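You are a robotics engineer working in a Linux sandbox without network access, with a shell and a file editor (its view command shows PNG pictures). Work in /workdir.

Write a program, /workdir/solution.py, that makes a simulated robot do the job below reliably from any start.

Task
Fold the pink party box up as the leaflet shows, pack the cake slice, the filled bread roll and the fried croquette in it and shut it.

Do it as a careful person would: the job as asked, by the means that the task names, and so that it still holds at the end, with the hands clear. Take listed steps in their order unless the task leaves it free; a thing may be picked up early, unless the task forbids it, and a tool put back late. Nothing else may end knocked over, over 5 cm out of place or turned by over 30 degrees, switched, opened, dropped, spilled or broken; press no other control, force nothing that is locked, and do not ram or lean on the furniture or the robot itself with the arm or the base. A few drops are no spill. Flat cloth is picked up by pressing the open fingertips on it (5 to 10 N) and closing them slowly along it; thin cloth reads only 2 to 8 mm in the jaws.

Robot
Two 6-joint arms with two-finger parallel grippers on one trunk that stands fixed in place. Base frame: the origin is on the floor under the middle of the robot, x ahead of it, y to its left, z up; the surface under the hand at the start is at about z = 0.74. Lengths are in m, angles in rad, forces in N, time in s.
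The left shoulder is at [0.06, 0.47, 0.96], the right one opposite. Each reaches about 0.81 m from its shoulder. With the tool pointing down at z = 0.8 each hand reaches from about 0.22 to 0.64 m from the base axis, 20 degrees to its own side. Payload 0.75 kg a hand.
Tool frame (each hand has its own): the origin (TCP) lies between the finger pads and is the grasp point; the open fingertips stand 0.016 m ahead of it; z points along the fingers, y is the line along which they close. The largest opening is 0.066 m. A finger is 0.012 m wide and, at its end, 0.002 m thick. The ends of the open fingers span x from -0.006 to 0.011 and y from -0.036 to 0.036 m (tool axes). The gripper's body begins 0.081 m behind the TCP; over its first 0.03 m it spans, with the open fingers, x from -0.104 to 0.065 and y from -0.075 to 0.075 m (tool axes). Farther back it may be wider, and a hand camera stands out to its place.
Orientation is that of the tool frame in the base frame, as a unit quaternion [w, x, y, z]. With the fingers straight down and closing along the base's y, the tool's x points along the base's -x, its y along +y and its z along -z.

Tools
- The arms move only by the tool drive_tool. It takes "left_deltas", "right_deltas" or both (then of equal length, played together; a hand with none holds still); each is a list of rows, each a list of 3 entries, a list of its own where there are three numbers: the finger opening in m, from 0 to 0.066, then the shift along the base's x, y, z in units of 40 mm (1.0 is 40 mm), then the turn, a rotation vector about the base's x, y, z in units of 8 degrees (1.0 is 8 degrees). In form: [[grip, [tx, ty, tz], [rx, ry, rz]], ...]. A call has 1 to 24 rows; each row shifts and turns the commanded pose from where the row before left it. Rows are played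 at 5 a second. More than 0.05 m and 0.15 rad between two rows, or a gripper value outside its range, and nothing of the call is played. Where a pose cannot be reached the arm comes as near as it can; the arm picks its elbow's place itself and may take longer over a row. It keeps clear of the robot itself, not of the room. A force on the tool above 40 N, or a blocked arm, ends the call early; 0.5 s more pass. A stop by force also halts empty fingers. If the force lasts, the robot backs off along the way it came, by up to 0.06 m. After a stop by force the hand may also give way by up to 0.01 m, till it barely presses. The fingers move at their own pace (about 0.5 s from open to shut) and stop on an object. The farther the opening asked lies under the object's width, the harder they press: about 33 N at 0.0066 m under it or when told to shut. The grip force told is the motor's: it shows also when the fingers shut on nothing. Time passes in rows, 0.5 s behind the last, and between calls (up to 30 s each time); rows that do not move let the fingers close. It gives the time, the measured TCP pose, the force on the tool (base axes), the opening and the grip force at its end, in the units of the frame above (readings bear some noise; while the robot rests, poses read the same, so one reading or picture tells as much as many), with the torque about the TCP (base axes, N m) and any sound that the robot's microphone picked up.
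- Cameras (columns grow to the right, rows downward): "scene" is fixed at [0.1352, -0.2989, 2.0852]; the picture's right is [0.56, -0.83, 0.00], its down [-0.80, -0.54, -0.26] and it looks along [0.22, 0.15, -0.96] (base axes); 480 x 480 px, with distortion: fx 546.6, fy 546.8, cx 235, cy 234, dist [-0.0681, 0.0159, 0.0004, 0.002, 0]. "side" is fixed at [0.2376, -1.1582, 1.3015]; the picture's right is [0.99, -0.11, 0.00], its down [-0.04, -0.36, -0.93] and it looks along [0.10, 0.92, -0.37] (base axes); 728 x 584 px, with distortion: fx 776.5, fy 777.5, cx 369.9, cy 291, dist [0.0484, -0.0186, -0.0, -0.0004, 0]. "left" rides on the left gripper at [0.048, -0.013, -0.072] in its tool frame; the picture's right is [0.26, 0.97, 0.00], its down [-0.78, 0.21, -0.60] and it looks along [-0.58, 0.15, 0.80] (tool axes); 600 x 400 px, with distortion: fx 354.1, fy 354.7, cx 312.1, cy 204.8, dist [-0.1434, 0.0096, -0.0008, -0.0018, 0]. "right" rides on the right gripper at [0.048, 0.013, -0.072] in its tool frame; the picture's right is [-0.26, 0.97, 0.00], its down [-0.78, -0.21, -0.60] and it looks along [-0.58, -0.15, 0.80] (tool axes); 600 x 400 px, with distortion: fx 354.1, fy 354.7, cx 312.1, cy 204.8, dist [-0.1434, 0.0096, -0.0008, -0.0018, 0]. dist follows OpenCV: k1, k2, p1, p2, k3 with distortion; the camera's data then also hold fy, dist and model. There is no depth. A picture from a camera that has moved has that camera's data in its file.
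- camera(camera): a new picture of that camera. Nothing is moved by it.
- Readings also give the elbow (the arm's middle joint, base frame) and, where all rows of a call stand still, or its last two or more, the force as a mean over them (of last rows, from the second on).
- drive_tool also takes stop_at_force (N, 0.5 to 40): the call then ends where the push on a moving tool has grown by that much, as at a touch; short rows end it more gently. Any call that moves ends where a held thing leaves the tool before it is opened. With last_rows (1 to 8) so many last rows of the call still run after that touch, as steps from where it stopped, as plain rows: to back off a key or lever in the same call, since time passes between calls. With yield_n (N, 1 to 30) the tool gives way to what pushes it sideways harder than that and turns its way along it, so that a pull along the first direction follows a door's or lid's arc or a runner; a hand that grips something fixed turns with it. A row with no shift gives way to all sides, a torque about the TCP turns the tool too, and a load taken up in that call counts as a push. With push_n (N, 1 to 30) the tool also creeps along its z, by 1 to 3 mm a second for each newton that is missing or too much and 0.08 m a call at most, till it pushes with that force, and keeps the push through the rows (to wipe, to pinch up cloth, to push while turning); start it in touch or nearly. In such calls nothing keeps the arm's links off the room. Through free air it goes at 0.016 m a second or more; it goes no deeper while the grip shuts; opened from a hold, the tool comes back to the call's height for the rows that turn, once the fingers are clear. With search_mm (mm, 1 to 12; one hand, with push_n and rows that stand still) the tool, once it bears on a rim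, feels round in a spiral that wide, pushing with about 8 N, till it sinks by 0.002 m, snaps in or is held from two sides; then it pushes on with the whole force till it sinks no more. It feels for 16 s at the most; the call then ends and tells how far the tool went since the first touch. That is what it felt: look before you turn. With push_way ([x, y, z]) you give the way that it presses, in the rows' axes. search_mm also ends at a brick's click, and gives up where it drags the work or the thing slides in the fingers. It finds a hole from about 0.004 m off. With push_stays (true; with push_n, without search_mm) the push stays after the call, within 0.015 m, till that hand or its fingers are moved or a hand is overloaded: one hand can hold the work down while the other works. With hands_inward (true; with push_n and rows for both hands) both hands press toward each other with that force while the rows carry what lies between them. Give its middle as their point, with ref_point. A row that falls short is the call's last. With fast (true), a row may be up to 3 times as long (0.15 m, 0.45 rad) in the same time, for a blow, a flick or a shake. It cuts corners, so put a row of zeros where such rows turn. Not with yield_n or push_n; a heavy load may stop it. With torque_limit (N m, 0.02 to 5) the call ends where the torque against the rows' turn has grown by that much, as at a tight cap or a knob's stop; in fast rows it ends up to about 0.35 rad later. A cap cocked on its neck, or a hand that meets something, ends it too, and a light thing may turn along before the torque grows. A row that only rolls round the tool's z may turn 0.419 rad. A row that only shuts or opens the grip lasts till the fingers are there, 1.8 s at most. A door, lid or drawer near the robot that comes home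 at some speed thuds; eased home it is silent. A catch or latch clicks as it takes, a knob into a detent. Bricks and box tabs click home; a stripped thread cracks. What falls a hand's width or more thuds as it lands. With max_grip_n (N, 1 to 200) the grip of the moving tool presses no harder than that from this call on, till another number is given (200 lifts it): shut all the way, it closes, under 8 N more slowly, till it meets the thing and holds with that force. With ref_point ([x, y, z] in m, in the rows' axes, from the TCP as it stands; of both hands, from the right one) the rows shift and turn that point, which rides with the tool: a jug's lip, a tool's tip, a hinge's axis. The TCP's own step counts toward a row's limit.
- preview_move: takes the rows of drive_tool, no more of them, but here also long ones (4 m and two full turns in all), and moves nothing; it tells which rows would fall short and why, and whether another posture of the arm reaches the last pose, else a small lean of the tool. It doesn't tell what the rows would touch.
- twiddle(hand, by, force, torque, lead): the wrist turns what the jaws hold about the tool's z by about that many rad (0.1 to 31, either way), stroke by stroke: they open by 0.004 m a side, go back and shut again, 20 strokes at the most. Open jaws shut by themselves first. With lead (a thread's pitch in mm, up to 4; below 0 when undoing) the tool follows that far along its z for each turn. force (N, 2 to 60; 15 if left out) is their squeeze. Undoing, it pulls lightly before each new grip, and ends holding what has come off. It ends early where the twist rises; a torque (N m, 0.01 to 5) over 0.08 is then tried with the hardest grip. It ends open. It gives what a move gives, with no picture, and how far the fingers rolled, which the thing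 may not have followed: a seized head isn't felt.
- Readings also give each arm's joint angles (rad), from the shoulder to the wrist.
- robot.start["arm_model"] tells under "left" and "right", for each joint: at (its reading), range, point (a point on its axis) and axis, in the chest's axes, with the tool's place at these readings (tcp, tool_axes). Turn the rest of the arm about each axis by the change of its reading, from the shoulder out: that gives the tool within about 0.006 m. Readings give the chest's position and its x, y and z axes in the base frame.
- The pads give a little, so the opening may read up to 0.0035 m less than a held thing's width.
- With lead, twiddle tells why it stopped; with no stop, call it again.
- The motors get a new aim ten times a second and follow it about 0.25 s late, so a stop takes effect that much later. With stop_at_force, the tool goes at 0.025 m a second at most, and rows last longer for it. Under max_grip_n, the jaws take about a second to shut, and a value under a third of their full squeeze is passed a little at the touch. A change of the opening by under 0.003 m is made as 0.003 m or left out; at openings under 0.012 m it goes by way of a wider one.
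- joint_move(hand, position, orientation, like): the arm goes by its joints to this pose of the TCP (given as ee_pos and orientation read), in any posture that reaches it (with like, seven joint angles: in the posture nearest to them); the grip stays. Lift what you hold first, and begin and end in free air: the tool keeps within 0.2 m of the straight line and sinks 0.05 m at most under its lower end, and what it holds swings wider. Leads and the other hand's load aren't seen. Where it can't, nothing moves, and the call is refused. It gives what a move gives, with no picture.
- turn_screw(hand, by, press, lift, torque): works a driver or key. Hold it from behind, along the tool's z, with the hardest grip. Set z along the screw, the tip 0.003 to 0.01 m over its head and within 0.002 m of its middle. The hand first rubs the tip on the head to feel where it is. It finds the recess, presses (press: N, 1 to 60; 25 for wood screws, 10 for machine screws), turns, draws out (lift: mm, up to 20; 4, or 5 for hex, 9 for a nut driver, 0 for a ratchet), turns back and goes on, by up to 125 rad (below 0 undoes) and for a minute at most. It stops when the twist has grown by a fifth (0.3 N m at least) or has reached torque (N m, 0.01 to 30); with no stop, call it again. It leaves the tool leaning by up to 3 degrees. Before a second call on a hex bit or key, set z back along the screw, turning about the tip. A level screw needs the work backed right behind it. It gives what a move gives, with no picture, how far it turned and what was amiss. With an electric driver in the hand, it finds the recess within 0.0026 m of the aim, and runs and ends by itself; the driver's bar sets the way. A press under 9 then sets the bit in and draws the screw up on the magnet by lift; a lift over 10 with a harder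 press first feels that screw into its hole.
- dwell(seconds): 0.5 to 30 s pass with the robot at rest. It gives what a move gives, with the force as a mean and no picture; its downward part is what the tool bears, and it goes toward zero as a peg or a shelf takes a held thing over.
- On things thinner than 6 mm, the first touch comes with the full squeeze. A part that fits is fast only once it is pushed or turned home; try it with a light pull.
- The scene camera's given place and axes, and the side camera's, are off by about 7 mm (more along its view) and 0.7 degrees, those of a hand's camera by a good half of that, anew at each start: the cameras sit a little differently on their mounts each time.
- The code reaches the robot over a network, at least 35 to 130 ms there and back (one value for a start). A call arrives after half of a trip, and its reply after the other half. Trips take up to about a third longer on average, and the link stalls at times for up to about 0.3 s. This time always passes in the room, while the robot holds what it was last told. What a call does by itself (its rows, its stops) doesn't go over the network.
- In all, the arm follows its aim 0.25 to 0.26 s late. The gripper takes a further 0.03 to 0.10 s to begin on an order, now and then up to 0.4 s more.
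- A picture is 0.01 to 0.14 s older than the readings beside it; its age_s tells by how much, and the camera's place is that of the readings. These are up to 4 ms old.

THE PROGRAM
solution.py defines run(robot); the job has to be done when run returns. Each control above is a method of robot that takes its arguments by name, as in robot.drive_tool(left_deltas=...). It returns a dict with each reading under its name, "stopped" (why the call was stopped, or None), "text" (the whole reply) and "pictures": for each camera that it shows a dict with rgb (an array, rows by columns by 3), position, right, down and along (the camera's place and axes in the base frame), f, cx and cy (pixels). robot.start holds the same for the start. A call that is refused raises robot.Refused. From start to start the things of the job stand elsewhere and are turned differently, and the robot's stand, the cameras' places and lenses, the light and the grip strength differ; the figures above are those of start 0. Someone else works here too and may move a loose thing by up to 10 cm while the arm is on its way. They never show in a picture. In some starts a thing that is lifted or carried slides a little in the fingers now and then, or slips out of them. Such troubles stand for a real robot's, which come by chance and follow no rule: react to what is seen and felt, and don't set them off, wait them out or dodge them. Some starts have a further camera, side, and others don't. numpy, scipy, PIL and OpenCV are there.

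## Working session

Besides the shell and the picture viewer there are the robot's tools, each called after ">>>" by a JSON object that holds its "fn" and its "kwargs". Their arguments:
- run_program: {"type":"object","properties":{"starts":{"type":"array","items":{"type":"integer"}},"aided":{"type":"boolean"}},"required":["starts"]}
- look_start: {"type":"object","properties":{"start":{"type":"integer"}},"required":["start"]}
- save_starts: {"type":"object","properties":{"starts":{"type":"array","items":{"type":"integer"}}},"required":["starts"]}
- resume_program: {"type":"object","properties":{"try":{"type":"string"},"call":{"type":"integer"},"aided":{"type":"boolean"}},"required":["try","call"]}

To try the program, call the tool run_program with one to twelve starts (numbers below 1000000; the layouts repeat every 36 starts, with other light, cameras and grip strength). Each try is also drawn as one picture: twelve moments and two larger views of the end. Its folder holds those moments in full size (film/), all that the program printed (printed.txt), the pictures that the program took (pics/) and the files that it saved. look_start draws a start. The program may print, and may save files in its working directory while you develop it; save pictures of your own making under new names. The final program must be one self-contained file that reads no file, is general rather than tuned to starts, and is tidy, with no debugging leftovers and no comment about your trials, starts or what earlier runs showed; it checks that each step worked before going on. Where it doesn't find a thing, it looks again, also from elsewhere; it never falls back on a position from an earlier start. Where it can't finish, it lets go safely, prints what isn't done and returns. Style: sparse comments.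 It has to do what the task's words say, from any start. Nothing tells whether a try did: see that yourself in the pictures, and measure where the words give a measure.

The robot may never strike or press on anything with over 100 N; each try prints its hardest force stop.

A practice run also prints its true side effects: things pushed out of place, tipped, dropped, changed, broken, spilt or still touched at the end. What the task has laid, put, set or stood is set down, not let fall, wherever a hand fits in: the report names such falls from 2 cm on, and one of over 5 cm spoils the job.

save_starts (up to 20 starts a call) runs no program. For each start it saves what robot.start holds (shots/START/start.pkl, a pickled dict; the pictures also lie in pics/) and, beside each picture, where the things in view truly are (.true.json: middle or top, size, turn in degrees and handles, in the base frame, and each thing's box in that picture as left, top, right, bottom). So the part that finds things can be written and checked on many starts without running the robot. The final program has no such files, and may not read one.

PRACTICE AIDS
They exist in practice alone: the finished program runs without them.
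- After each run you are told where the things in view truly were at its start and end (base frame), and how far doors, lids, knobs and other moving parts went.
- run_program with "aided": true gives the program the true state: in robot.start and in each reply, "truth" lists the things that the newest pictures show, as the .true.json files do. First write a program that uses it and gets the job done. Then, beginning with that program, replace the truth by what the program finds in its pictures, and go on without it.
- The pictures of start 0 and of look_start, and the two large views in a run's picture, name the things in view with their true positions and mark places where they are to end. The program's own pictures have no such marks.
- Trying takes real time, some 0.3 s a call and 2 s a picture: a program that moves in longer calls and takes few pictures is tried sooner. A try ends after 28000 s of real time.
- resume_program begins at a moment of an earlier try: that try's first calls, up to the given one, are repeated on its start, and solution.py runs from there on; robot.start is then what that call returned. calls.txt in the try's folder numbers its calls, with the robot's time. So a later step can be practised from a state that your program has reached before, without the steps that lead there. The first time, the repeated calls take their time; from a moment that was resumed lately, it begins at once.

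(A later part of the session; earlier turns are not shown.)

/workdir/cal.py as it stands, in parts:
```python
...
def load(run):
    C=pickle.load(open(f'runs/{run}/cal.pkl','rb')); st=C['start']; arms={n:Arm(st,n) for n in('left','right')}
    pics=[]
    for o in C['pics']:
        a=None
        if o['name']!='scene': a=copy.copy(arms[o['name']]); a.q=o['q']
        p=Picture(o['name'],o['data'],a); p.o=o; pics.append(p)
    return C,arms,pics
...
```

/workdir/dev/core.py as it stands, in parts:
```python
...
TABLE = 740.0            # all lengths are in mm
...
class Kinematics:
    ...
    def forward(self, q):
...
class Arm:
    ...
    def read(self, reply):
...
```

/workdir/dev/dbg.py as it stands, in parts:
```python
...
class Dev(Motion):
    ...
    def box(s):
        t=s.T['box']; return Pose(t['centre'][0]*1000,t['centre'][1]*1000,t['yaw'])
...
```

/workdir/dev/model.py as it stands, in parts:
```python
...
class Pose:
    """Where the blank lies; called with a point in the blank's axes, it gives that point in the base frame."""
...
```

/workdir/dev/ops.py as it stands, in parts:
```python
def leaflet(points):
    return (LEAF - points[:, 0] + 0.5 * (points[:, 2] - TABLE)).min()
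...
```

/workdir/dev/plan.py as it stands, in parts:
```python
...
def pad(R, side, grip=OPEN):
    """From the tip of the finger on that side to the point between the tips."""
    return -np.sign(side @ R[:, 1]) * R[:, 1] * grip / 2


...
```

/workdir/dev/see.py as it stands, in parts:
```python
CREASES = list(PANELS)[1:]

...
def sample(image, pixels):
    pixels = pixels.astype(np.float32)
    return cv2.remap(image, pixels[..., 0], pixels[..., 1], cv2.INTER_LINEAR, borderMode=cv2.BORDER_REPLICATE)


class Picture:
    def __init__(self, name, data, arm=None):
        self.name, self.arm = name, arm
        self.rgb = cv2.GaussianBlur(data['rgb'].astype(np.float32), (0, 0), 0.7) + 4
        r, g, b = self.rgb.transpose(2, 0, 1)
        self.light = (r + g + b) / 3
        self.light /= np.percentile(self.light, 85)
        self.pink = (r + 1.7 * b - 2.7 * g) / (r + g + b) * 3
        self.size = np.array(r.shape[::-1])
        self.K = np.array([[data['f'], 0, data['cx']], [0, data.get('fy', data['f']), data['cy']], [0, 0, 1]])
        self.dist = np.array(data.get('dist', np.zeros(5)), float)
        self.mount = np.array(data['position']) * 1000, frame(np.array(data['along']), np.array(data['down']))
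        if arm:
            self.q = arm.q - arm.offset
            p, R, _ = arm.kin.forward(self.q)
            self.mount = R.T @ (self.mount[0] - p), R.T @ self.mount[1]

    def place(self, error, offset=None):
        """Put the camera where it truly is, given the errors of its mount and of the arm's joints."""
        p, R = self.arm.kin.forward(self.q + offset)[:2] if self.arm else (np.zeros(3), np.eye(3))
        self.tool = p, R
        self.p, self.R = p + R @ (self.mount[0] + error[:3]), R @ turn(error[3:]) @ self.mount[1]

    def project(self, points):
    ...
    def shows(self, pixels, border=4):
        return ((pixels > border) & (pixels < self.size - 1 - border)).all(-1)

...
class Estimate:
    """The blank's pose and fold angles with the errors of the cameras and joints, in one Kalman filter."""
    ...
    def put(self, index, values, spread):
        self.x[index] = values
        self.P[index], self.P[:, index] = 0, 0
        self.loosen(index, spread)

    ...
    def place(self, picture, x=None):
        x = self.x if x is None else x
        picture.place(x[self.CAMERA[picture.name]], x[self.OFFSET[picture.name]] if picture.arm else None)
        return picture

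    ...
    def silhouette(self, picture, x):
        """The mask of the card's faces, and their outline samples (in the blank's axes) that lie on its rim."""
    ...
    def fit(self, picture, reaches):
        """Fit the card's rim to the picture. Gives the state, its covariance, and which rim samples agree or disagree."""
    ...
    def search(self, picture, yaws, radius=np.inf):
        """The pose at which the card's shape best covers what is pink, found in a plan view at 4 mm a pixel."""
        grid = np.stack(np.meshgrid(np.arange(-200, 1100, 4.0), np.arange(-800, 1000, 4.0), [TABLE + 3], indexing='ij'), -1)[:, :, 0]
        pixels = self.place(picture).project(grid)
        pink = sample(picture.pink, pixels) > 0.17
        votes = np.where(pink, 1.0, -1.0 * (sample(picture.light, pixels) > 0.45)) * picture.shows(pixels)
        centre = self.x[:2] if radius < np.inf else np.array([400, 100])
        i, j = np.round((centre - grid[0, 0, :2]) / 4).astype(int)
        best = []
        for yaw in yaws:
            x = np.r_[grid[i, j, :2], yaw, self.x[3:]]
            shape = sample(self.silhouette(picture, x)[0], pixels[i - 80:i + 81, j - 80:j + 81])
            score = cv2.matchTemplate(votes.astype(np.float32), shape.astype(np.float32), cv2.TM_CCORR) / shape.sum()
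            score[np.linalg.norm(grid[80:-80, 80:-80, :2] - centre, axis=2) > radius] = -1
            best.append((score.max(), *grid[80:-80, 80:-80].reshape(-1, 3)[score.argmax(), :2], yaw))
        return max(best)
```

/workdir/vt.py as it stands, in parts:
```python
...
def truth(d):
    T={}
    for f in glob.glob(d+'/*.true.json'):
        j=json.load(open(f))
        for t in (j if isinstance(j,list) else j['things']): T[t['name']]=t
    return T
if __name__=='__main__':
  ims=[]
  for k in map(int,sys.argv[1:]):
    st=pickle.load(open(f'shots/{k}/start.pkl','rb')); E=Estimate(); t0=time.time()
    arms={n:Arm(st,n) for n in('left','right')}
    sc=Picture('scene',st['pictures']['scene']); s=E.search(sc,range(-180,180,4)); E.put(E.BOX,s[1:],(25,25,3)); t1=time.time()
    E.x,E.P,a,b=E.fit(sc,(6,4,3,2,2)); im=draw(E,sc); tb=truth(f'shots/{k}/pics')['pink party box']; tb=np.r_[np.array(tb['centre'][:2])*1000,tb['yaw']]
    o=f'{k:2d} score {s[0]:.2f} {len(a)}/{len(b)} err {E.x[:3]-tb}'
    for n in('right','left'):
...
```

```bash
cd /workdir; python3 cal.py 059_start0 | grep -v '^[lr] ' & python3 cal.py 059_start3 | grep -v '^[lr] '; wait; cat > cal2.py <<'E'
from cal import *
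from scipy.optimize import least_squares
np.set_printoptions(precision=2)
for run in sys.argv[1:]:
    C,arms,pics=load(run); meas=pickle.load(open(f'runs/{run}/meas.pkl','rb')); tb=np.r_[np.array(C['T']['centre'][:2])*1000,C['T']['yaw']]
    M=[]
    for i,(px,normals,miss,found,agree,lit,rim,scale),(measured,local),x in meas:
        M.append((pics[i],local[agree],normals[agree],measured[agree],0.4+0.5*scale[agree]))
    def offs(v,p,model):
        b=3+(24 if p.name=='right' else 0); w=v[b:b+24]
        _,R,J=p.arm.kin.forward(p.q)
        g=J[2]/300; 
        dq=w[6:12]+(model>0)*w[12:18]*g+(model>1)*w[18:24]*p.o['slack']
        return np.r_[w[:3],w[3:6]*D],dq*D
    def res1(v,m,model,extra=0):
        p,local,normals,measured,noise=m; e,dq=offs(v,p,model); p.place(e,dq+extra); box=Pose(*(tb+v[:3]))
        return np.sum((p.project(local@box.R.T+box.c)-measured)*normals,1)/noise
    for model in (0,1,2):
        prior=np.r_[0.3,0.3,0.3,([4]*3+[0.4]*3+[4]*6+[1]*6+[1]*6)*2]
        f=lambda v:np.r_[np.concatenate([res1(v,m,model) for m in M])/3,v/prior]
        v=least_squares(f,np.zeros(51)).x
        print(run,'model',model,'rms',f(v)[:-51].std()*3,'box',v[:3])
        for b in(3,27): print('  ',v[b:b+6],v[b+6:b+12],v[b+12:b+18] if model else '',v[b+18:b+24] if model>1 else '')
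        errs=[];rs=[]
        for m in M:
            res1(v,m,model); t0=m[0].tool[0]
            s=least_squares(lambda e:np.r_[res1(v,m,model,e*D)/3,e/0.3],np.zeros(6)); rs.append(res1(v,m,model,s.x*D).std()); errs.append(m[0].tool[0]-t0)
        print('   tip err rms',np.sqrt(np.mean(np.square(errs),0)),'max',np.abs(errs).max(0),'res',np.mean(rs))
E
python3 cal2.py 059_start27 059_start0 059_start3
```

```text
left fingers [-3.3  3.   4.6] [0.3 0.5 0.2] 7
right fingers [-3.4 -1.7  3.6] [2.  1.9 3.4] 10
[-0.2 -0.3  0.3] [-2.6  1.2  2.2] [-0.4 -0.2 -0. ] [-2.4 -2.3 -0.3] [-0.3  0.3  0. ]
left fingers [ 4.4 -2.5 -6.7] [0.5 0.7 0.2] 10
right fingers [ 1.   3.8 -3.2] [0.1 1.2 3.2] 18
[-0.   0.2 -0.7] [ 4.1 -2.2 -5.5] [ 0.2  0.2 -0.1] [ 4.2  2.6 -6.4] [-0.1 -0.1 -0. ]
059_start27 model 0 rms 1.0202391575494514 box [-0.2  -0.62 -0.22]
   [ 1.56  0.13 -1.53 -0.03 -0.27  0.02] [ 2.21 -0.25  0.65 -5.75 -1.09 -1.81]  
   [-0.54  0.27 -8.72  0.12 -0.01  0.02] [-1.16  0.02  0.05  2.68  1.37 -0.49]  
   tip err rms [0.47 0.52 0.57] max [1.03 1.75 1.69] res 0.7601267496914617
059_start27 model 1 rms 0.9740716907280045 box [-0.51 -0.35 -0.16]
   [ 1.04  0.14 -1.93 -0.02 -0.16  0.01] [ 2.18 -0.92  1.36 -5.75 -1.23 -1.81] [ 0.   -0.33  0.48  0.22 -0.16  0.12] 
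   [-0.47  0.19 -8.97  0.14 -0.02  0.01] [-1.12  0.31 -0.43  2.66  1.38 -0.47] [-0.    0.11 -0.38  0.24  0.42 -0.03] 
   tip err rms [0.47 0.46 0.51] max [1.42 1.4  1.29] res 0.7633560872719583
059_start27 model 2 rms 0.955503055543359 box [-0.27 -0.22 -0.19]
   [ 0.96  0.29 -2.22  0.02 -0.14  0.01] [ 2.18 -0.96  1.41 -5.78 -1.24 -1.83] [-0.   -0.39  0.59  0.3  -0.35  0.14] [-0.01 -0.01  0.03 -0.    0.05  0.03]
   [-0.76  0.27 -8.57  0.12  0.02  0.01] [-1.11  0.43 -0.8   2.61  1.41 -0.42] [-0.    0.23 -0.79  0.4   0.84  0.02] [-0.    0.03  0.02 -0.05 -0.03  0.  ]
   tip err rms [0.47 0.44 0.5 ] max [1.54 1.38 1.32] res 0.7602523380907188
059_start0 model 0 rms 0.9544443800460276 box [0.02 0.   0.13]
   [-4.11  2.39  4.47 -0.48 -0.14 -0.03] [-0.25 -0.33  0.14  1.08 -0.03  0.25]  
   [-3.67 -2.24  2.36 -0.26  0.25  0.01] [ 0.68  0.25 -0.66 -1.7   0.54 -1.68]  
   tip err rms [0.6  0.57 0.78] max [1.77 1.68 2.16] res 0.7070534162925268
059_start0 model 1 rms 0.9368000804624579 box [ 0.1  -0.04  0.12]
   [-4.05  2.39  4.13 -0.48 -0.15 -0.03] [-0.26 -0.07  0.1   1.09  0.05  0.26] [ 0.    0.09  0.11 -0.06 -0.13 -0.  ] 
   [-3.64 -2.27  2.61 -0.27  0.25  0.  ] [ 0.67  0.2  -0.51 -1.7   0.57 -1.69] [-0.   -0.02  0.19  0.   -0.41 -0.12] 
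   tip err rms [0.57 0.56 0.76] max [1.69 1.66 2.16] res 0.7089991778631521
059_start0 model 2 rms 0.9227699759276117 box [ 0.18 -0.22  0.15]
   [-3.93  2.35  4.11 -0.47 -0.17 -0.02] [-0.24 -0.01 -0.01  1.12  0.06  0.32] [ 0.    0.12  0.04 -0.4  -0.18 -0.01] [-0.06  0.01  0.    0.03  0.   -0.09]
   [-3.68 -2.36  2.32 -0.27  0.26  0.  ] [ 0.66  0.21 -0.44 -1.7   0.56 -1.72] [ 0.   -0.03  0.25 -0.04 -0.45 -0.08] [ 0.   -0.01  0.01  0.01  0.02  0.02]
   tip err rms [0.56 0.54 0.73] max [1.62 1.58 2.08] res 0.704283966455665
059_start3 model 0 rms 1.1271606017136369 box [ 0.04 -0.32 -0.66]
   [ 4.62 -3.11 -9.26 -0.23  0.13 -0.06] [ 2.11  0.59 -0.57 -4.94 -0.42  4.53]  
   [ 5.35  3.18 -9.88 -0.07 -0.17  0.  ] [-1.14  0.13 -0.25  2.37  1.72  1.23]  
   tip err rms [0.57 0.6  0.72] max [1.61 1.63 2.18] res 0.8236098411345077
059_start3 model 1 rms 1.094713465601895 box [-0.12 -0.12 -0.7 ]
   [ 4.59 -3.04 -9.78 -0.2   0.14 -0.08] [ 2.13  0.4  -0.62 -4.97 -0.52  4.49] [-0.   -0.14 -0.16  0.14  0.51 -0.07] 
   [ 5.12  3.07 -9.76 -0.1  -0.12  0.01] [-1.1  -0.25  0.02  2.34  1.62  1.28] [ 0.   -0.15  0.12  0.18 -0.07 -0.05] 
   tip err rms [0.55 0.54 0.69] max [1.36 1.45 1.94] res 0.8181722105200887
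059_start3 model 2 rms 1.083889302741773 box [-0.02 -0.16 -0.71]
   [  4.7   -2.95 -10.05  -0.19   0.14  -0.07] [ 2.13  0.44 -0.65 -4.98 -0.52  4.5 ] [ 0.   -0.16 -0.15  0.15  0.47 -0.06] [-0.03 -0.01  0.   -0.    0.01 -0.01]
   [ 5.    3.06 -9.79 -0.1  -0.09  0.01] [-1.1  -0.07 -0.19  2.36  1.6   1.28] [ 0.   -0.02 -0.11  0.2   0.05  0.01] [-0.02  0.06  0.02 -0.02  0.    0.02]
   tip err rms [0.54 0.51 0.68] max [1.3  1.36 1.89] res 0.8167726665422095
```

```bash
cd /workdir; cat > pv.py <<'E'
from vt import *
def planview(k):
    st=pickle.load(open(f'shots/{k}/start.pkl','rb')); E=Estimate()
    sc=E.place(Picture('scene',st['pictures']['scene']))
    grid=np.stack(np.meshgrid(np.arange(1000,50,-4.0),np.arange(800,-700,-4.0),[TABLE],indexing='ij'),-1)[:,:,0]
    px=sc.project(grid); return sample(sc.rgb,px)*sc.shows(px)[...,None]
if __name__=='__main__':
    ims=[]
    for k in range(36):
        im=np.clip(planview(k)[...,::-1],0,255).astype(np.uint8).copy()
        for x in (200,400,600): cv2.line(im,(0,(1000-x)//4),(20,(1000-x)//4),(0,255,255))
        cv2.putText(im,str(k),(4,16),0,0.55,(0,255,255),2); ims.append(im)
    cv2.imwrite('v/a.png',np.vstack([np.hstack(ims[i:i+6]) for i in range(0,36,6)]))
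E
python3 pv.py
```

```text
(no output)
```

View /workdir/v/a.png

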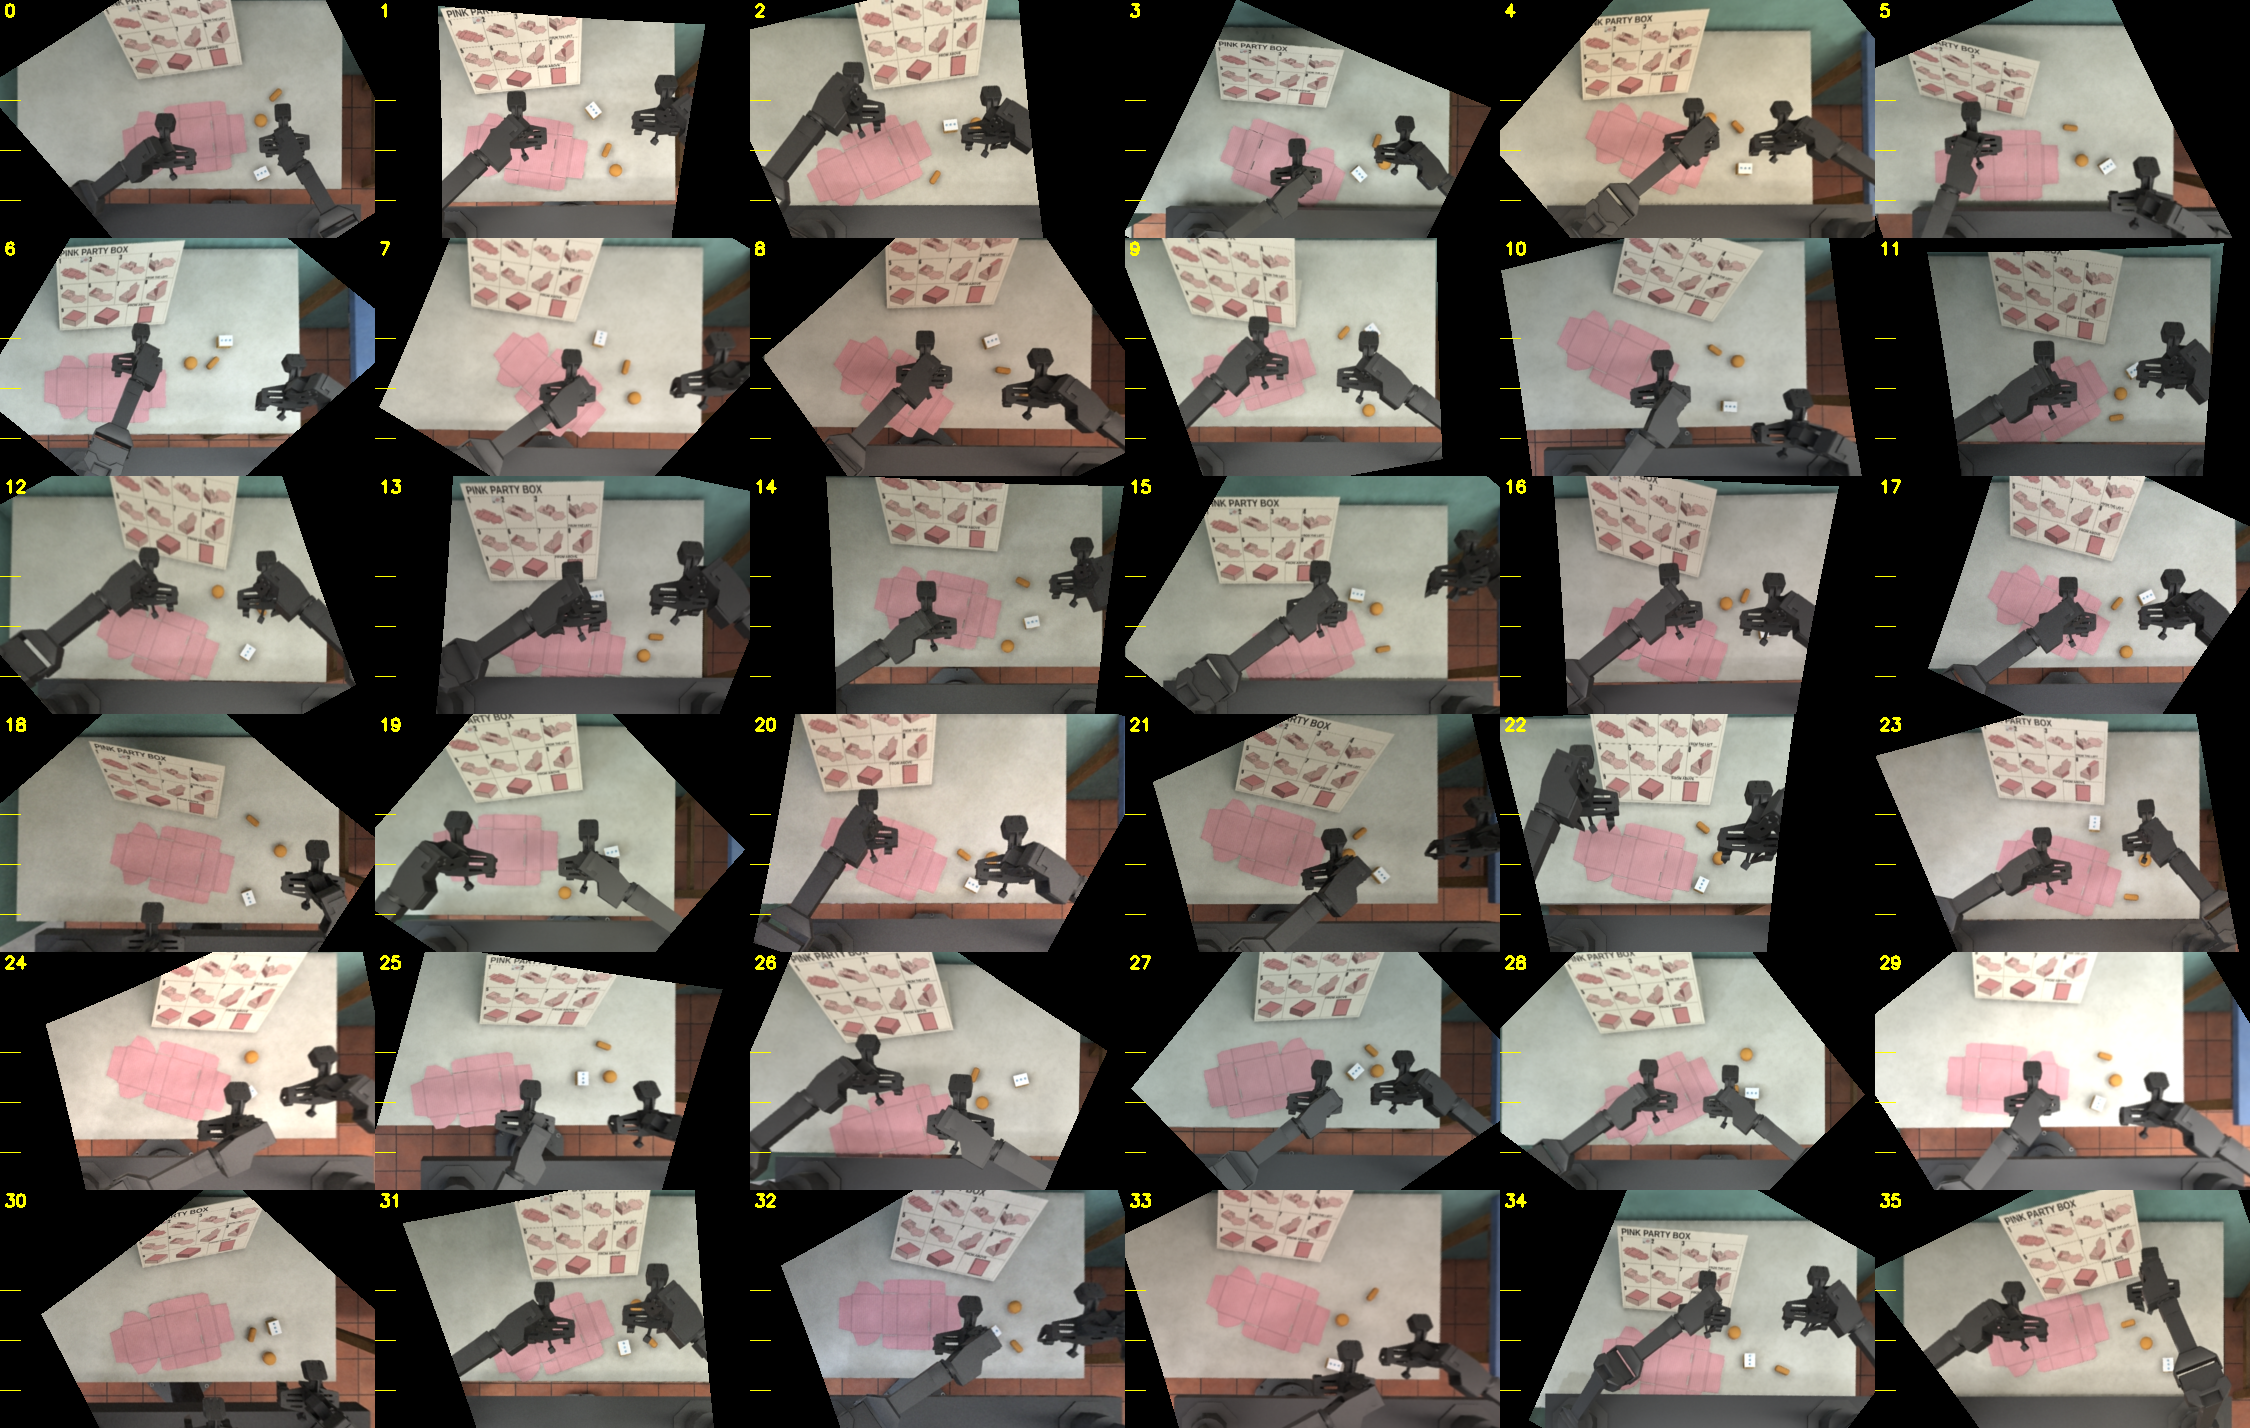

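```bash
cd /workdir; python3 - <<'E'
from vt import *
ims=[]
for k in range(36):
    st=pickle.load(open(f'shots/{k}/start.pkl','rb')); T=truth(f'shots/{k}/pics'); E=Estimate()
    for cam in ('right',):
        j=json.load(open(f'shots/{k}/pics/000_{cam}.true.json'))
        for t in j['things']:
            if t['name'][:4] in('cake','fill','frie'):
                x0,y0,x1,y1=t['box']; cx,cy=(x0+x1)//2,(y0+y1)//2
                im=np.pad(st['pictures'][cam]['rgb'][...,::-1],((60,60),(60,60),(0,0)))[cy:cy+120,cx:cx+120].copy()
                cv2.putText(im,str(k),(2,12),0,0.4,(0,255,255),1); ims.append(im)
n=len(ims)//12*12
a=np.vstack([np.hstack(ims[i:i+12]) for i in range(0,n,12)])
ims=[]
for k in range(36):
    st=pickle.load(open(f'shots/{k}/start.pkl','rb'))
    for t in json.load(open(f'shots/{k}/pics/000_scene.true.json'))['things']:
        if t['name'][:4]=='cake':
            x0,y0,x1,y1=t['box']; cx,cy=(x0+x1)//2,(y0+y1)//2
            ims.append(cv2.resize(np.pad(st['pictures']['scene']['rgb'][...,::-1],((20,20),(20,20),(0,0)))[cy:cy+40,cx:cx+40],(120,120),interpolation=cv2.INTER_CUBIC))
cv2.imwrite('v/a.png',np.vstack([a]+[np.hstack(ims[i:i+12]) for i in (0,12)]))
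E
```

```text
Traceback (most recent call last):
  File "<stdin>", line 11, in <module>
cv2.error: OpenCV(4.12.0) :-1: error: (-5:Bad argument) in function 'putText'
> Overload resolution failed:
>  - Layout of the output array img is incompatible with cv::Mat
>  - Expected Ptr<cv::UMat> for argument 'img'
```

View /workdir/v/a.png

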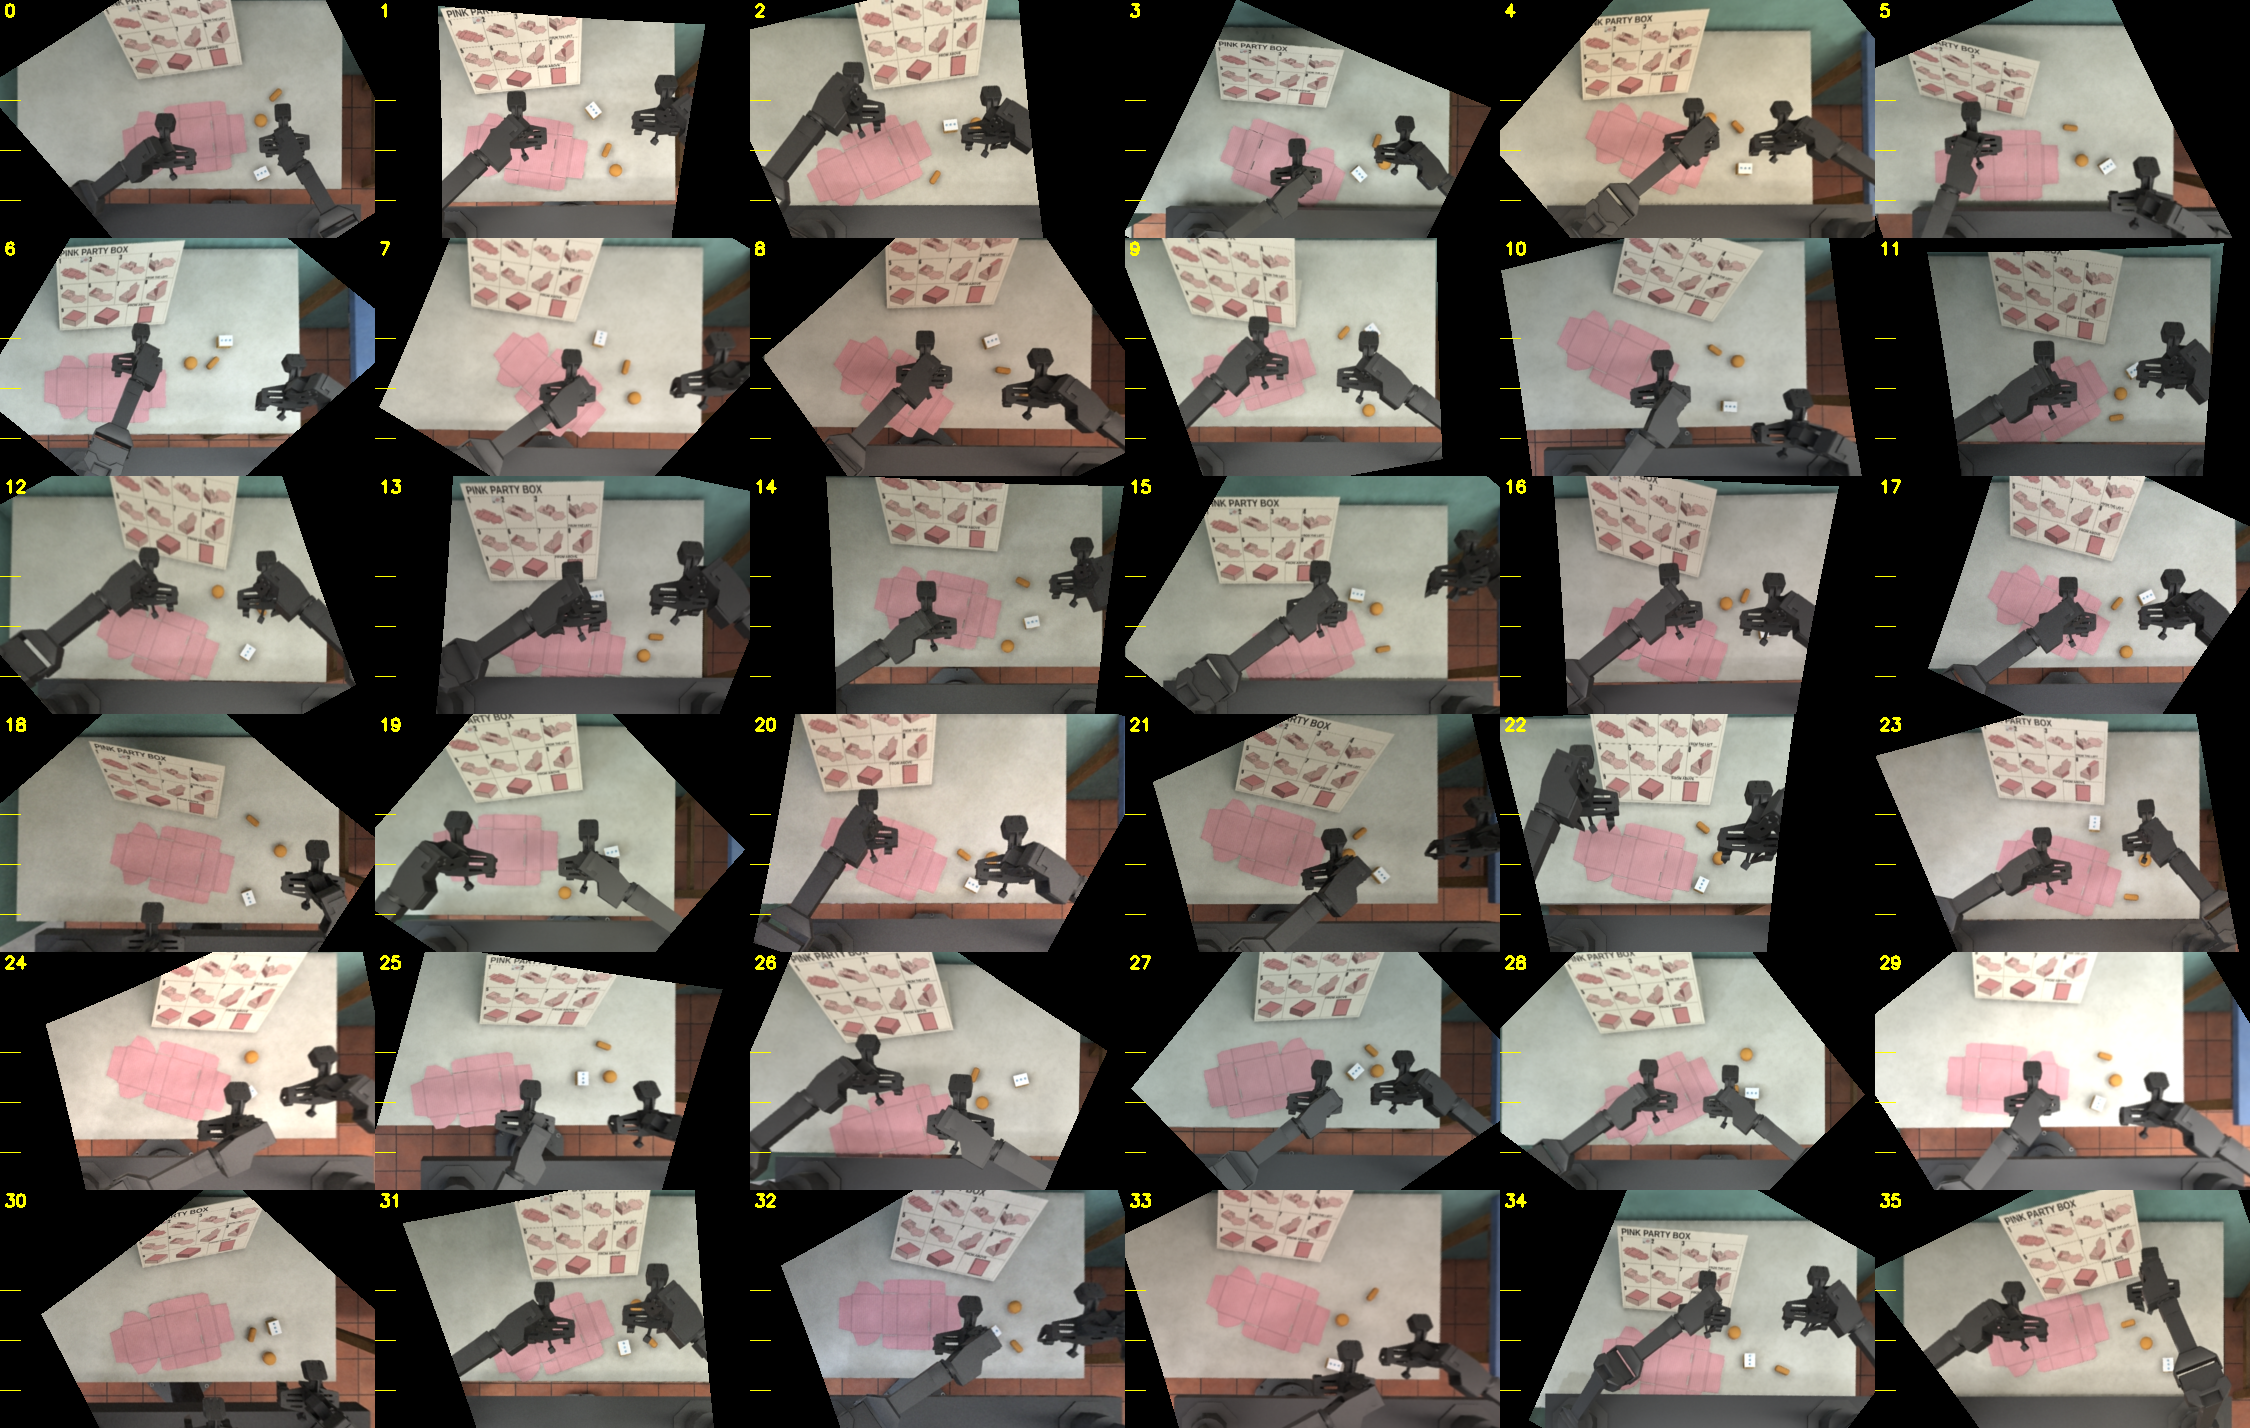

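```bash
cd /workdir; rm v/a.png; python3 - <<'E'
from vt import *
ims=[]
def crop(st,cam,t,r):
    x0,y0,x1,y1=t['box']; cx,cy=(x0+x1)//2,(y0+y1)//2
    rgb=st['pictures'][cam]['rgb']; return cv2.resize(cv2.getRectSubPix(np.ascontiguousarray(rgb[...,::-1]),(2*r,2*r),(cx,cy)),(110,110),interpolation=cv2.INTER_CUBIC)
S=[]
for k in range(36):
    st=pickle.load(open(f'shots/{k}/start.pkl','rb'))
    for t in json.load(open(f'shots/{k}/pics/000_right.true.json'))['things']:
        if t['name'][:4] in('cake','fill','frie'): ims.append(crop(st,'right',t,55))
    for t in json.load(open(f'shots/{k}/pics/000_scene.true.json'))['things']:
        if t['name'][:4]=='cake': S.append(crop(st,'scene',t,20))
ims=ims[:48]+S[:24]
cv2.imwrite('v/a.png',np.vstack([np.hstack(ims[i:i+12]) for i in range(0,len(ims)//12*12,12)]))
E
```

```text
Traceback (most recent call last):
  File "<stdin>", line 10, in <module>
  File "<stdin>", line 4, in crop
KeyError: 'box'
```

View /workdir/v/a.png

```text
The path /workdir/v/a.png does not exist. Please provide a valid path.
```

```bash
cd /workdir; python3 - <<'E'
from vt import *
ims=[]
def crop(st,cam,t,r):
    x0,y0,x1,y1=t['box']; cx,cy=(x0+x1)//2,(y0+y1)//2
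    rgb=st['pictures'][cam]['rgb']; return cv2.resize(cv2.getRectSubPix(np.ascontiguousarray(rgb[...,::-1]),(2*r,2*r),(cx,cy)),(110,110),interpolation=cv2.INTER_CUBIC)
S=[]
for k in range(36):
    st=pickle.load(open(f'shots/{k}/start.pkl','rb'))
    for t in json.load(open(f'shots/{k}/pics/000_right.true.json'))['things']:
        if t['name'][:4] in('cake','fill','frie') and 'box' in t: ims.append(crop(st,'right',t,55))
    for t in json.load(open(f'shots/{k}/pics/000_scene.true.json'))['things']:
        if t['name'][:4]=='cake' and 'box' in t: S.append(crop(st,'scene',t,20))
ims=ims[:48]+S[:24]
cv2.imwrite('v/a.png',np.vstack([np.hstack(ims[i:i+12]) for i in range(0,len(ims)//12*12,12)]))
E
```

```text
(no output)
```

View /workdir/v/a.png

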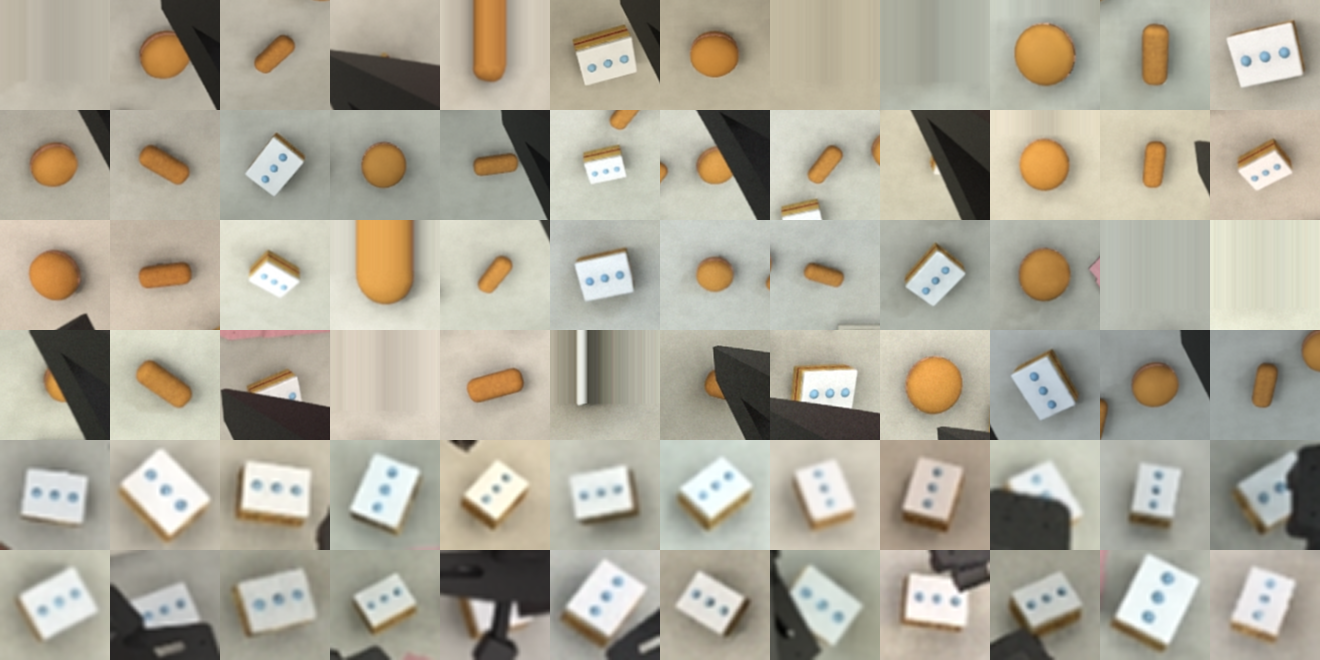

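```bash
cd /workdir; python3 - <<'E'
s=open('dev/see.py').read()
old=s[s.index("    def __init__(self, name, data, arm=None):"):s.index("        self.K = ")]
new='''    def __init__(self, name, data, arm=None):
        self.name, self.arm = name, arm
        self.rgb = cv2.GaussianBlur(data['rgb'].astype(np.float32), (0, 0), 0.7) + 4
        self.size = np.array(self.rgb.shape[1::-1])
        self.balance(np.ones(3))
'''
s=s.replace(old,new)
s=s.replace('''    def place(self, error, offset=None):''','''    def balance(self, white):
        r, g, b = (self.rgb / white.astype(np.float32)).transpose(2, 0, 1)
        self.light = (r + g + b) / 3
        self.pink, self.yellow = (r + 1.7 * b - 2.7 * g) / self.light, ((r + g) / 2 - b) / self.light
        self.light /= np.percentile(self.light, 85)

    def table_colour(self):
        _, pixels, seen = self.plan(0, (420, 50), (110, 400), 5)
        bright = seen & (sample(self.light, pixels) > 0.6)
        pink = sample(self.pink, pixels)[bright]
        return np.median(sample(self.rgb, pixels)[bright][pink < np.percentile(pink, 40)], 0)

    def plan(self, height, centre, half, step):
        """A level grid of points, with the pixels that show them and whether these lie in the picture."""
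        grid = np.stack(np.meshgrid(*(c + np.arange(-h, h + 1e-3, step) for c, h in zip(centre, half)), [TABLE + height], indexing='ij'), -1)[:, :, 0]
        pixels = self.project(grid)
        return grid, pixels, self.shows(pixels)

    def place(self, error, offset=None):''')
s+='''

def blobs(mask, joined=None):
    count, labels = cv2.connectedComponents((mask if joined is None else joined).astype(np.uint8))
    return [mask & (labels == i) for i in range(1, count)]


def grown(mask, radius):
    return cv2.distanceTransform((~mask).astype(np.uint8), cv2.DIST_L2, 5) <= radius


class Table:
    """The table's near and right edges and the leaflet that stands on it, from a scene picture."""

    def __init__(self, picture, blank):
        grid, pixels, seen = picture.plan(0, (550, 0), (400, 700), 4)
        x, y = grid[:, 0, 0], grid[0, :, 1]
        pink, light, yellow = (sample(channel, pixels) for channel in (picture.pink, picture.light, picture.yellow))
        top = seen & (light > 0.55) & (np.abs(yellow) < 0.15)
        self.near = x[np.argmax(top[:, (y > -300) & (y < 400)].mean(1) > 0.25)]
        self.right = y[np.argmax(top[(x > self.near + 20) & (x < 600)].mean(0) > 0.4)]
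        prints = seen & (pink > 0.15) & (yellow < 0.35) & ~grown(sample(blank, pixels) > 0, 5)
        prints &= (grid[..., 0] > self.near + 200) & (grid[..., 1] > self.right + 40)
        prints = cv2.erode(prints.astype(np.uint8), np.ones((3, 3))) > 0
        self.leaflet = ConvexHull(grid[max(blobs(prints, grown(prints, 11)), key=np.sum)][:, :2]).equations

    def room(self, points):
        """How far these points stay from the leaflet, which leans back and reaches beyond its drawings."""
        back = np.maximum(-self.leaflet[:, 0], 0) * 0.5 * (points[:, 2:] - TABLE)
        return (points[:, :2] @ self.leaflet[:, :2].T + self.leaflet[:, 2] + back).max(1).min() - 35


Food = namedtuple('Food', 'kind centre axis')


def spread(points):
    """The middle of a patch, its long axis, and its length and width if it were an ellipse."""
    values, vectors = np.linalg.eigh(np.cov(points.T) + 1e-6 * np.eye(3))
    return points.mean(0), vectors[:, 2], *(4 * np.sqrt(values[:0:-1]))


def find_foods(picture, table, centre=(450, 0), half=(300, 600), step=2):
    """The foods in view: the cake by its row of blue dots, the other two as orange patches."""
    foods = []
    for height in (29, 14):
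        grid, pixels, seen = picture.plan(height, centre, half, step)
        light, yellow = sample(picture.light, pixels), sample(picture.yellow, pixels)
        seen &= (grid[..., 0] > table.near) & (grid[..., 1] > table.right)
        if height == 29:
            blue = cv2.morphologyEx(-yellow, cv2.MORPH_TOPHAT, np.ones((int(16 / step),) * 2))
            mask = seen & (blue > 0.05) & (yellow < -0.05) & (light > 0.45) & (sample(picture.pink, pixels) < 0.1)
            patches = blobs(mask, grown(mask, 7 / step))
        else:
            mask = seen & (yellow > 0.45) & (light > 0.25)
            patches = blobs(cv2.morphologyEx(mask.astype(np.uint8), cv2.MORPH_OPEN, np.ones((int(10 / step),) * 2)) > 0)
        for patch in patches:
            area = patch.sum() * step ** 2
            if area < 40:
                continue
            middle, axis, length, width = spread(grid[patch])
            if DEBUG: print(height, middle, area, round(length), round(width))
            if height == 29:
                kind = 'cake' if 40 < length < 62 and width < 18 else None
            elif any(f.kind == 'cake' and np.linalg.norm((f.centre - middle)[:2]) < 36 for f in foods):
                kind = None
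            else:
                kind = None if not 800 < area < 3000 else 'roll' if length < 1.6 * width else 'croquette'
            if kind and table.room(middle[None]) > 0:
                foods.append(Food(kind, np.r_[middle[:2], TABLE], axis))
    return foods
DEBUG=0
'''
s=s.replace("CREASES = list","from collections import namedtuple\nfrom scipy.spatial import ConvexHull\nCREASES = list")
old=s[s.index("        grid = np.stack(np.meshgrid(np.arange(-200"):s.index("        pink = sample(picture.pink, pixels) > 0.17")]
s=s.replace(old,"        grid, pixels, seen = self.place(picture).plan(3, (450, 100), (650, 900), 4)\n").replace("> 0.45)) * picture.shows(pixels)","> 0.45)) * seen")
open('dev/see.py','w').write(s)
E
cat > vs.py <<'E'
from vt import *
import vt
ims=[]
for k in map(int,sys.argv[1:] or range(36)):
    st=pickle.load(open(f'shots/{k}/start.pkl','rb')); E=Estimate(); T=truth(f'shots/{k}/pics')
    sc=E.place(Picture('scene',st['pictures']['scene'])); w=sc.table_colour(); sc.balance(w)
    s=E.search(sc,range(-180,180,4)); E.put(E.BOX,s[1:],(25,25,3))
    E.x,E.P,a,b=E.fit(sc,(6,4,3,2,2)); tb=T['pink party box']; tb=np.r_[np.array(tb['centre'][:2])*1000,tb['yaw']]
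    err=E.x[:3]-tb
    t=Table(sc,E.silhouette(sc,E.x)[0]); F=find_foods(sc,t)
    lf=[next((x for x in range(400,1000,5) if t.room(np.array([[x,y,TABLE]]))<0),0) for y in(-200,-100,0,100,200,300,400)]
    o=''
    for f in F:
        tt=[v for n,v in T.items() if f.kind in n][0]; d=f.centre[:2]-np.array(tt['centre'][:2])*1000-err[:2]
        o+=f" {f.kind[:2]}{np.round(d).astype(int)}"+(f"{(np.arctan2(f.axis[1],f.axis[0])/D-tt['yaw']+90)%180-90:.0f}" if f.kind!='roll' else '')
    print(k,f'{s[0]:.2f} {len(a)}/{len(b)}',np.round(err).astype(int),'edge',int(t.near),int(t.right),lf,o)
    grid,px,seen=sc.plan(0,(550,100),(400,600),4); im=np.clip(sample(sc.rgb/w.astype(np.float32)*200,px)*seen[...,None],0,255).astype(np.uint8)
    r=(grid[...,:2]@t.leaflet[:,:2].T+t.leaflet[:,2]).max(2)-35
    im[np.abs(r)<3]=(0,0,255); im[np.abs(grid[...,0]-t.near)<2]=(0,255,0); im[np.abs(grid[...,1]-t.right)<2]=(0,255,0)
    im=np.ascontiguousarray(im[::-1,::-1,::-1]); cv2.putText(im,str(k),(4,16),0,0.55,(0,255,255),2); ims.append(im)
if len(ims)==36: cv2.imwrite('v/a.png',np.vstack([np.hstack(ims[i:i+6]) for i in range(0,36,6)]))
E
rm v/a.png; python3 vs.py
```

```text
0 0.71 188/4 [ 15 -24   0] edge 254 -576 [0, 725, 710, 705, 700, 795, 0]  ro[ 1 -1] cr[ 0 -1]-0
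1 0.66 190/6 [  8 -12   0] edge 198 -416 [0, 0, 670, 645, 635, 635, 650]  ca[-13 -13]90 ro[ 3 -2] cr[3 0]1
2 0.96 201/2 [ 7 15  0] edge 198 -336 [0, 760, 690, 680, 675, 690, 0]  cr[-1 -1]1
3 0.70 192/22 [ 1 21 -1] edge 190 -472 [0, 0, 635, 560, 565, 575, 595]  ro[-12   1] cr[-3  2]-3
4 0.64 190/16 [18 -1  0] edge 206 -448 [0, 0, 840, 640, 630, 630, 635]  cr[-2  1]2
5 0.73 148/4 [ 4 -4  0] edge 194 -408 [0, 0, 0, 0, 565, 530, 555]  ro[-1 -1] cr[-1 -1]1
6 0.74 182/6 [2 5 0] edge 242 -344 [0, 0, 0, 890, 665, 660, 660]  ca[-1  1]-1 cr[-2  3]-0 ro[0 1]
7 0.57 174/17 [ -3 -15  -1] edge 234 -516 [0, 950, 720, 675, 695, 720, 760]  ro[-6  0] cr[-5 -1]-1
8 0.70 151/8 [ 3 -4 -1] edge 238 -556 [840, 715, 710, 710, 720, 0, 0]  cr[-5  0]2
9 0.53 188/0 [24  4  0] edge 262 -444 [0, 0, 0, 0, 660, 670, 690]  ro[-2  1] cr[-1  0]0
10 0.80 182/4 [7 6 1] edge 246 -444 [880, 760, 680, 710, 740, 785, 0]  ca[ 6 -6]2 ro[ 8 -2] cr[6 1]3
11 0.61 123/0 [14  1 -1] edge 206 -524 [0, 630, 605, 625, 655, 690, 0]  cr[-2  2]-1 ro[-2  0]
12 0.88 157/3 [  9 -18  -1] edge 198 -520 [0, 735, 660, 685, 715, 760, 0]  ro[-1 -3]
13 0.69 92/18 [14 -8  0] edge 202 -508 [0, 780, 625, 590, 580, 590, 765]  ro[-1 -1] cr[-2 -1]2
14 0.76 198/14 [  3 -20   0] edge 246 -620 [790, 690, 700, 715, 740, 0, 0]  ro[0 0] cr[1 0]2
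15 0.49 83/39 [6 2 0] edge 194 -496 [0, 0, 650, 560, 560, 570, 590]  cr[-2  1]-0 ro[-1  0]
16 0.64 153/7 [ -1 -18   1] edge 190 -424 [0, 0, 685, 615, 645, 680, 730]  ro[4 1] cr[5 2]0
17 0.66 192/7 [  8 -14   1] edge 250 -644 [790, 680, 705, 730, 765, 0, 0]  ro[ 2 -1] cr[2 0]1
18 0.95 225/6 [-34  -7   0] edge 154 -560 [0, 0, 565, 585, 605, 630, 760]  ro[-1 -2] cr[-1 -1]1
19 0.74 169/0 [ 13 -13   0] edge 202 -416 [0, 0, 685, 665, 655, 650, 680]  ro[-2  0]
20 0.70 180/0 [ 8 -8  0] edge 246 -476 [0, 0, 0, 720, 695, 690, 695]  cr[ 1 -1]2
21 0.96 202/4 [16 10  0] edge 258 -436 [830, 710, 615, 630, 655, 690, 0]  cr[-75  45]-39 cr[0 1]-2
22 0.93 215/3 [ 16 -17   1] edge 254 -296 [0, 0, 645, 645, 650, 670, 735]  ro[0 6] cr[1 0]0
23 0.70 194/0 [  1 -12   1] edge 190 -516 [0, 660, 645, 650, 665, 695, 0]  ca[-3  2]-0 cr[ 1 -1]1 cr[146 -67]78
24 0.95 218/0 [23 -7  0] edge 150 -552 [690, 685, 695, 705, 0, 0, 0]  ca[ -5 -18]8 ro[1 0]
25 0.93 14/122 [ -76  115 -149] edge 314 -384 [0, 810, 695, 685, 690, 700, 0]  ro[  95 -104] cr[  93 -104]1
26 0.83 113/16 [  6 -24  -1] edge 194 -532 [0, 0, 0, 655, 645, 645, 650]  ro[-2 -3] cr[ 1 -6]5
27 0.90 179/2 [22  4 -1] edge 306 -432 [0, 770, 730, 730, 735, 765, 0]  ro[-8  3] cr[-8  3]-2
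28 0.54 185/9 [15 -3  0] edge 254 -500 [0, 0, 0, 715, 705, 710, 720]  ro[ 1 -1]
29 0.79 187/2 [17 14  0] edge 310 -428 [0, 0, 840, 795, 805, 820, 850]  ro[2 3] cr[1 4]1
30 0.94 229/4 [-23  -5   0] edge 218 -556 [805, 720, 700, 685, 680, 0, 0]  ro[ 0 -2] cr[2 1]1
31 0.67 164/1 [15 10 -1] edge 254 -504 [665, 665, 660, 665, 740, 0, 0]  ca[-23  -7]-86
32 0.94 191/1 [15  6  0] edge 258 -536 [705, 640, 665, 690, 720, 0, 0]  cr[-1  2]1 ro[-2  1]
33 0.94 229/2 [ 22 -20   0] edge 262 -472 [0, 0, 795, 725, 740, 760, 785]  ro[-3  0] cr[-5 -1]-2
34 0.68 124/7 [  3 -18  -1] edge 194 -620 [0, 595, 560, 520, 530, 560, 0]  cr[-3  0]2 ro[-2 -2]
35 0.79 186/0 [11  6  0] edge 194 -592 [655, 630, 610, 595, 695, 0, 0]  ro[ 1 -1] cr[ 0 -2]-0
```

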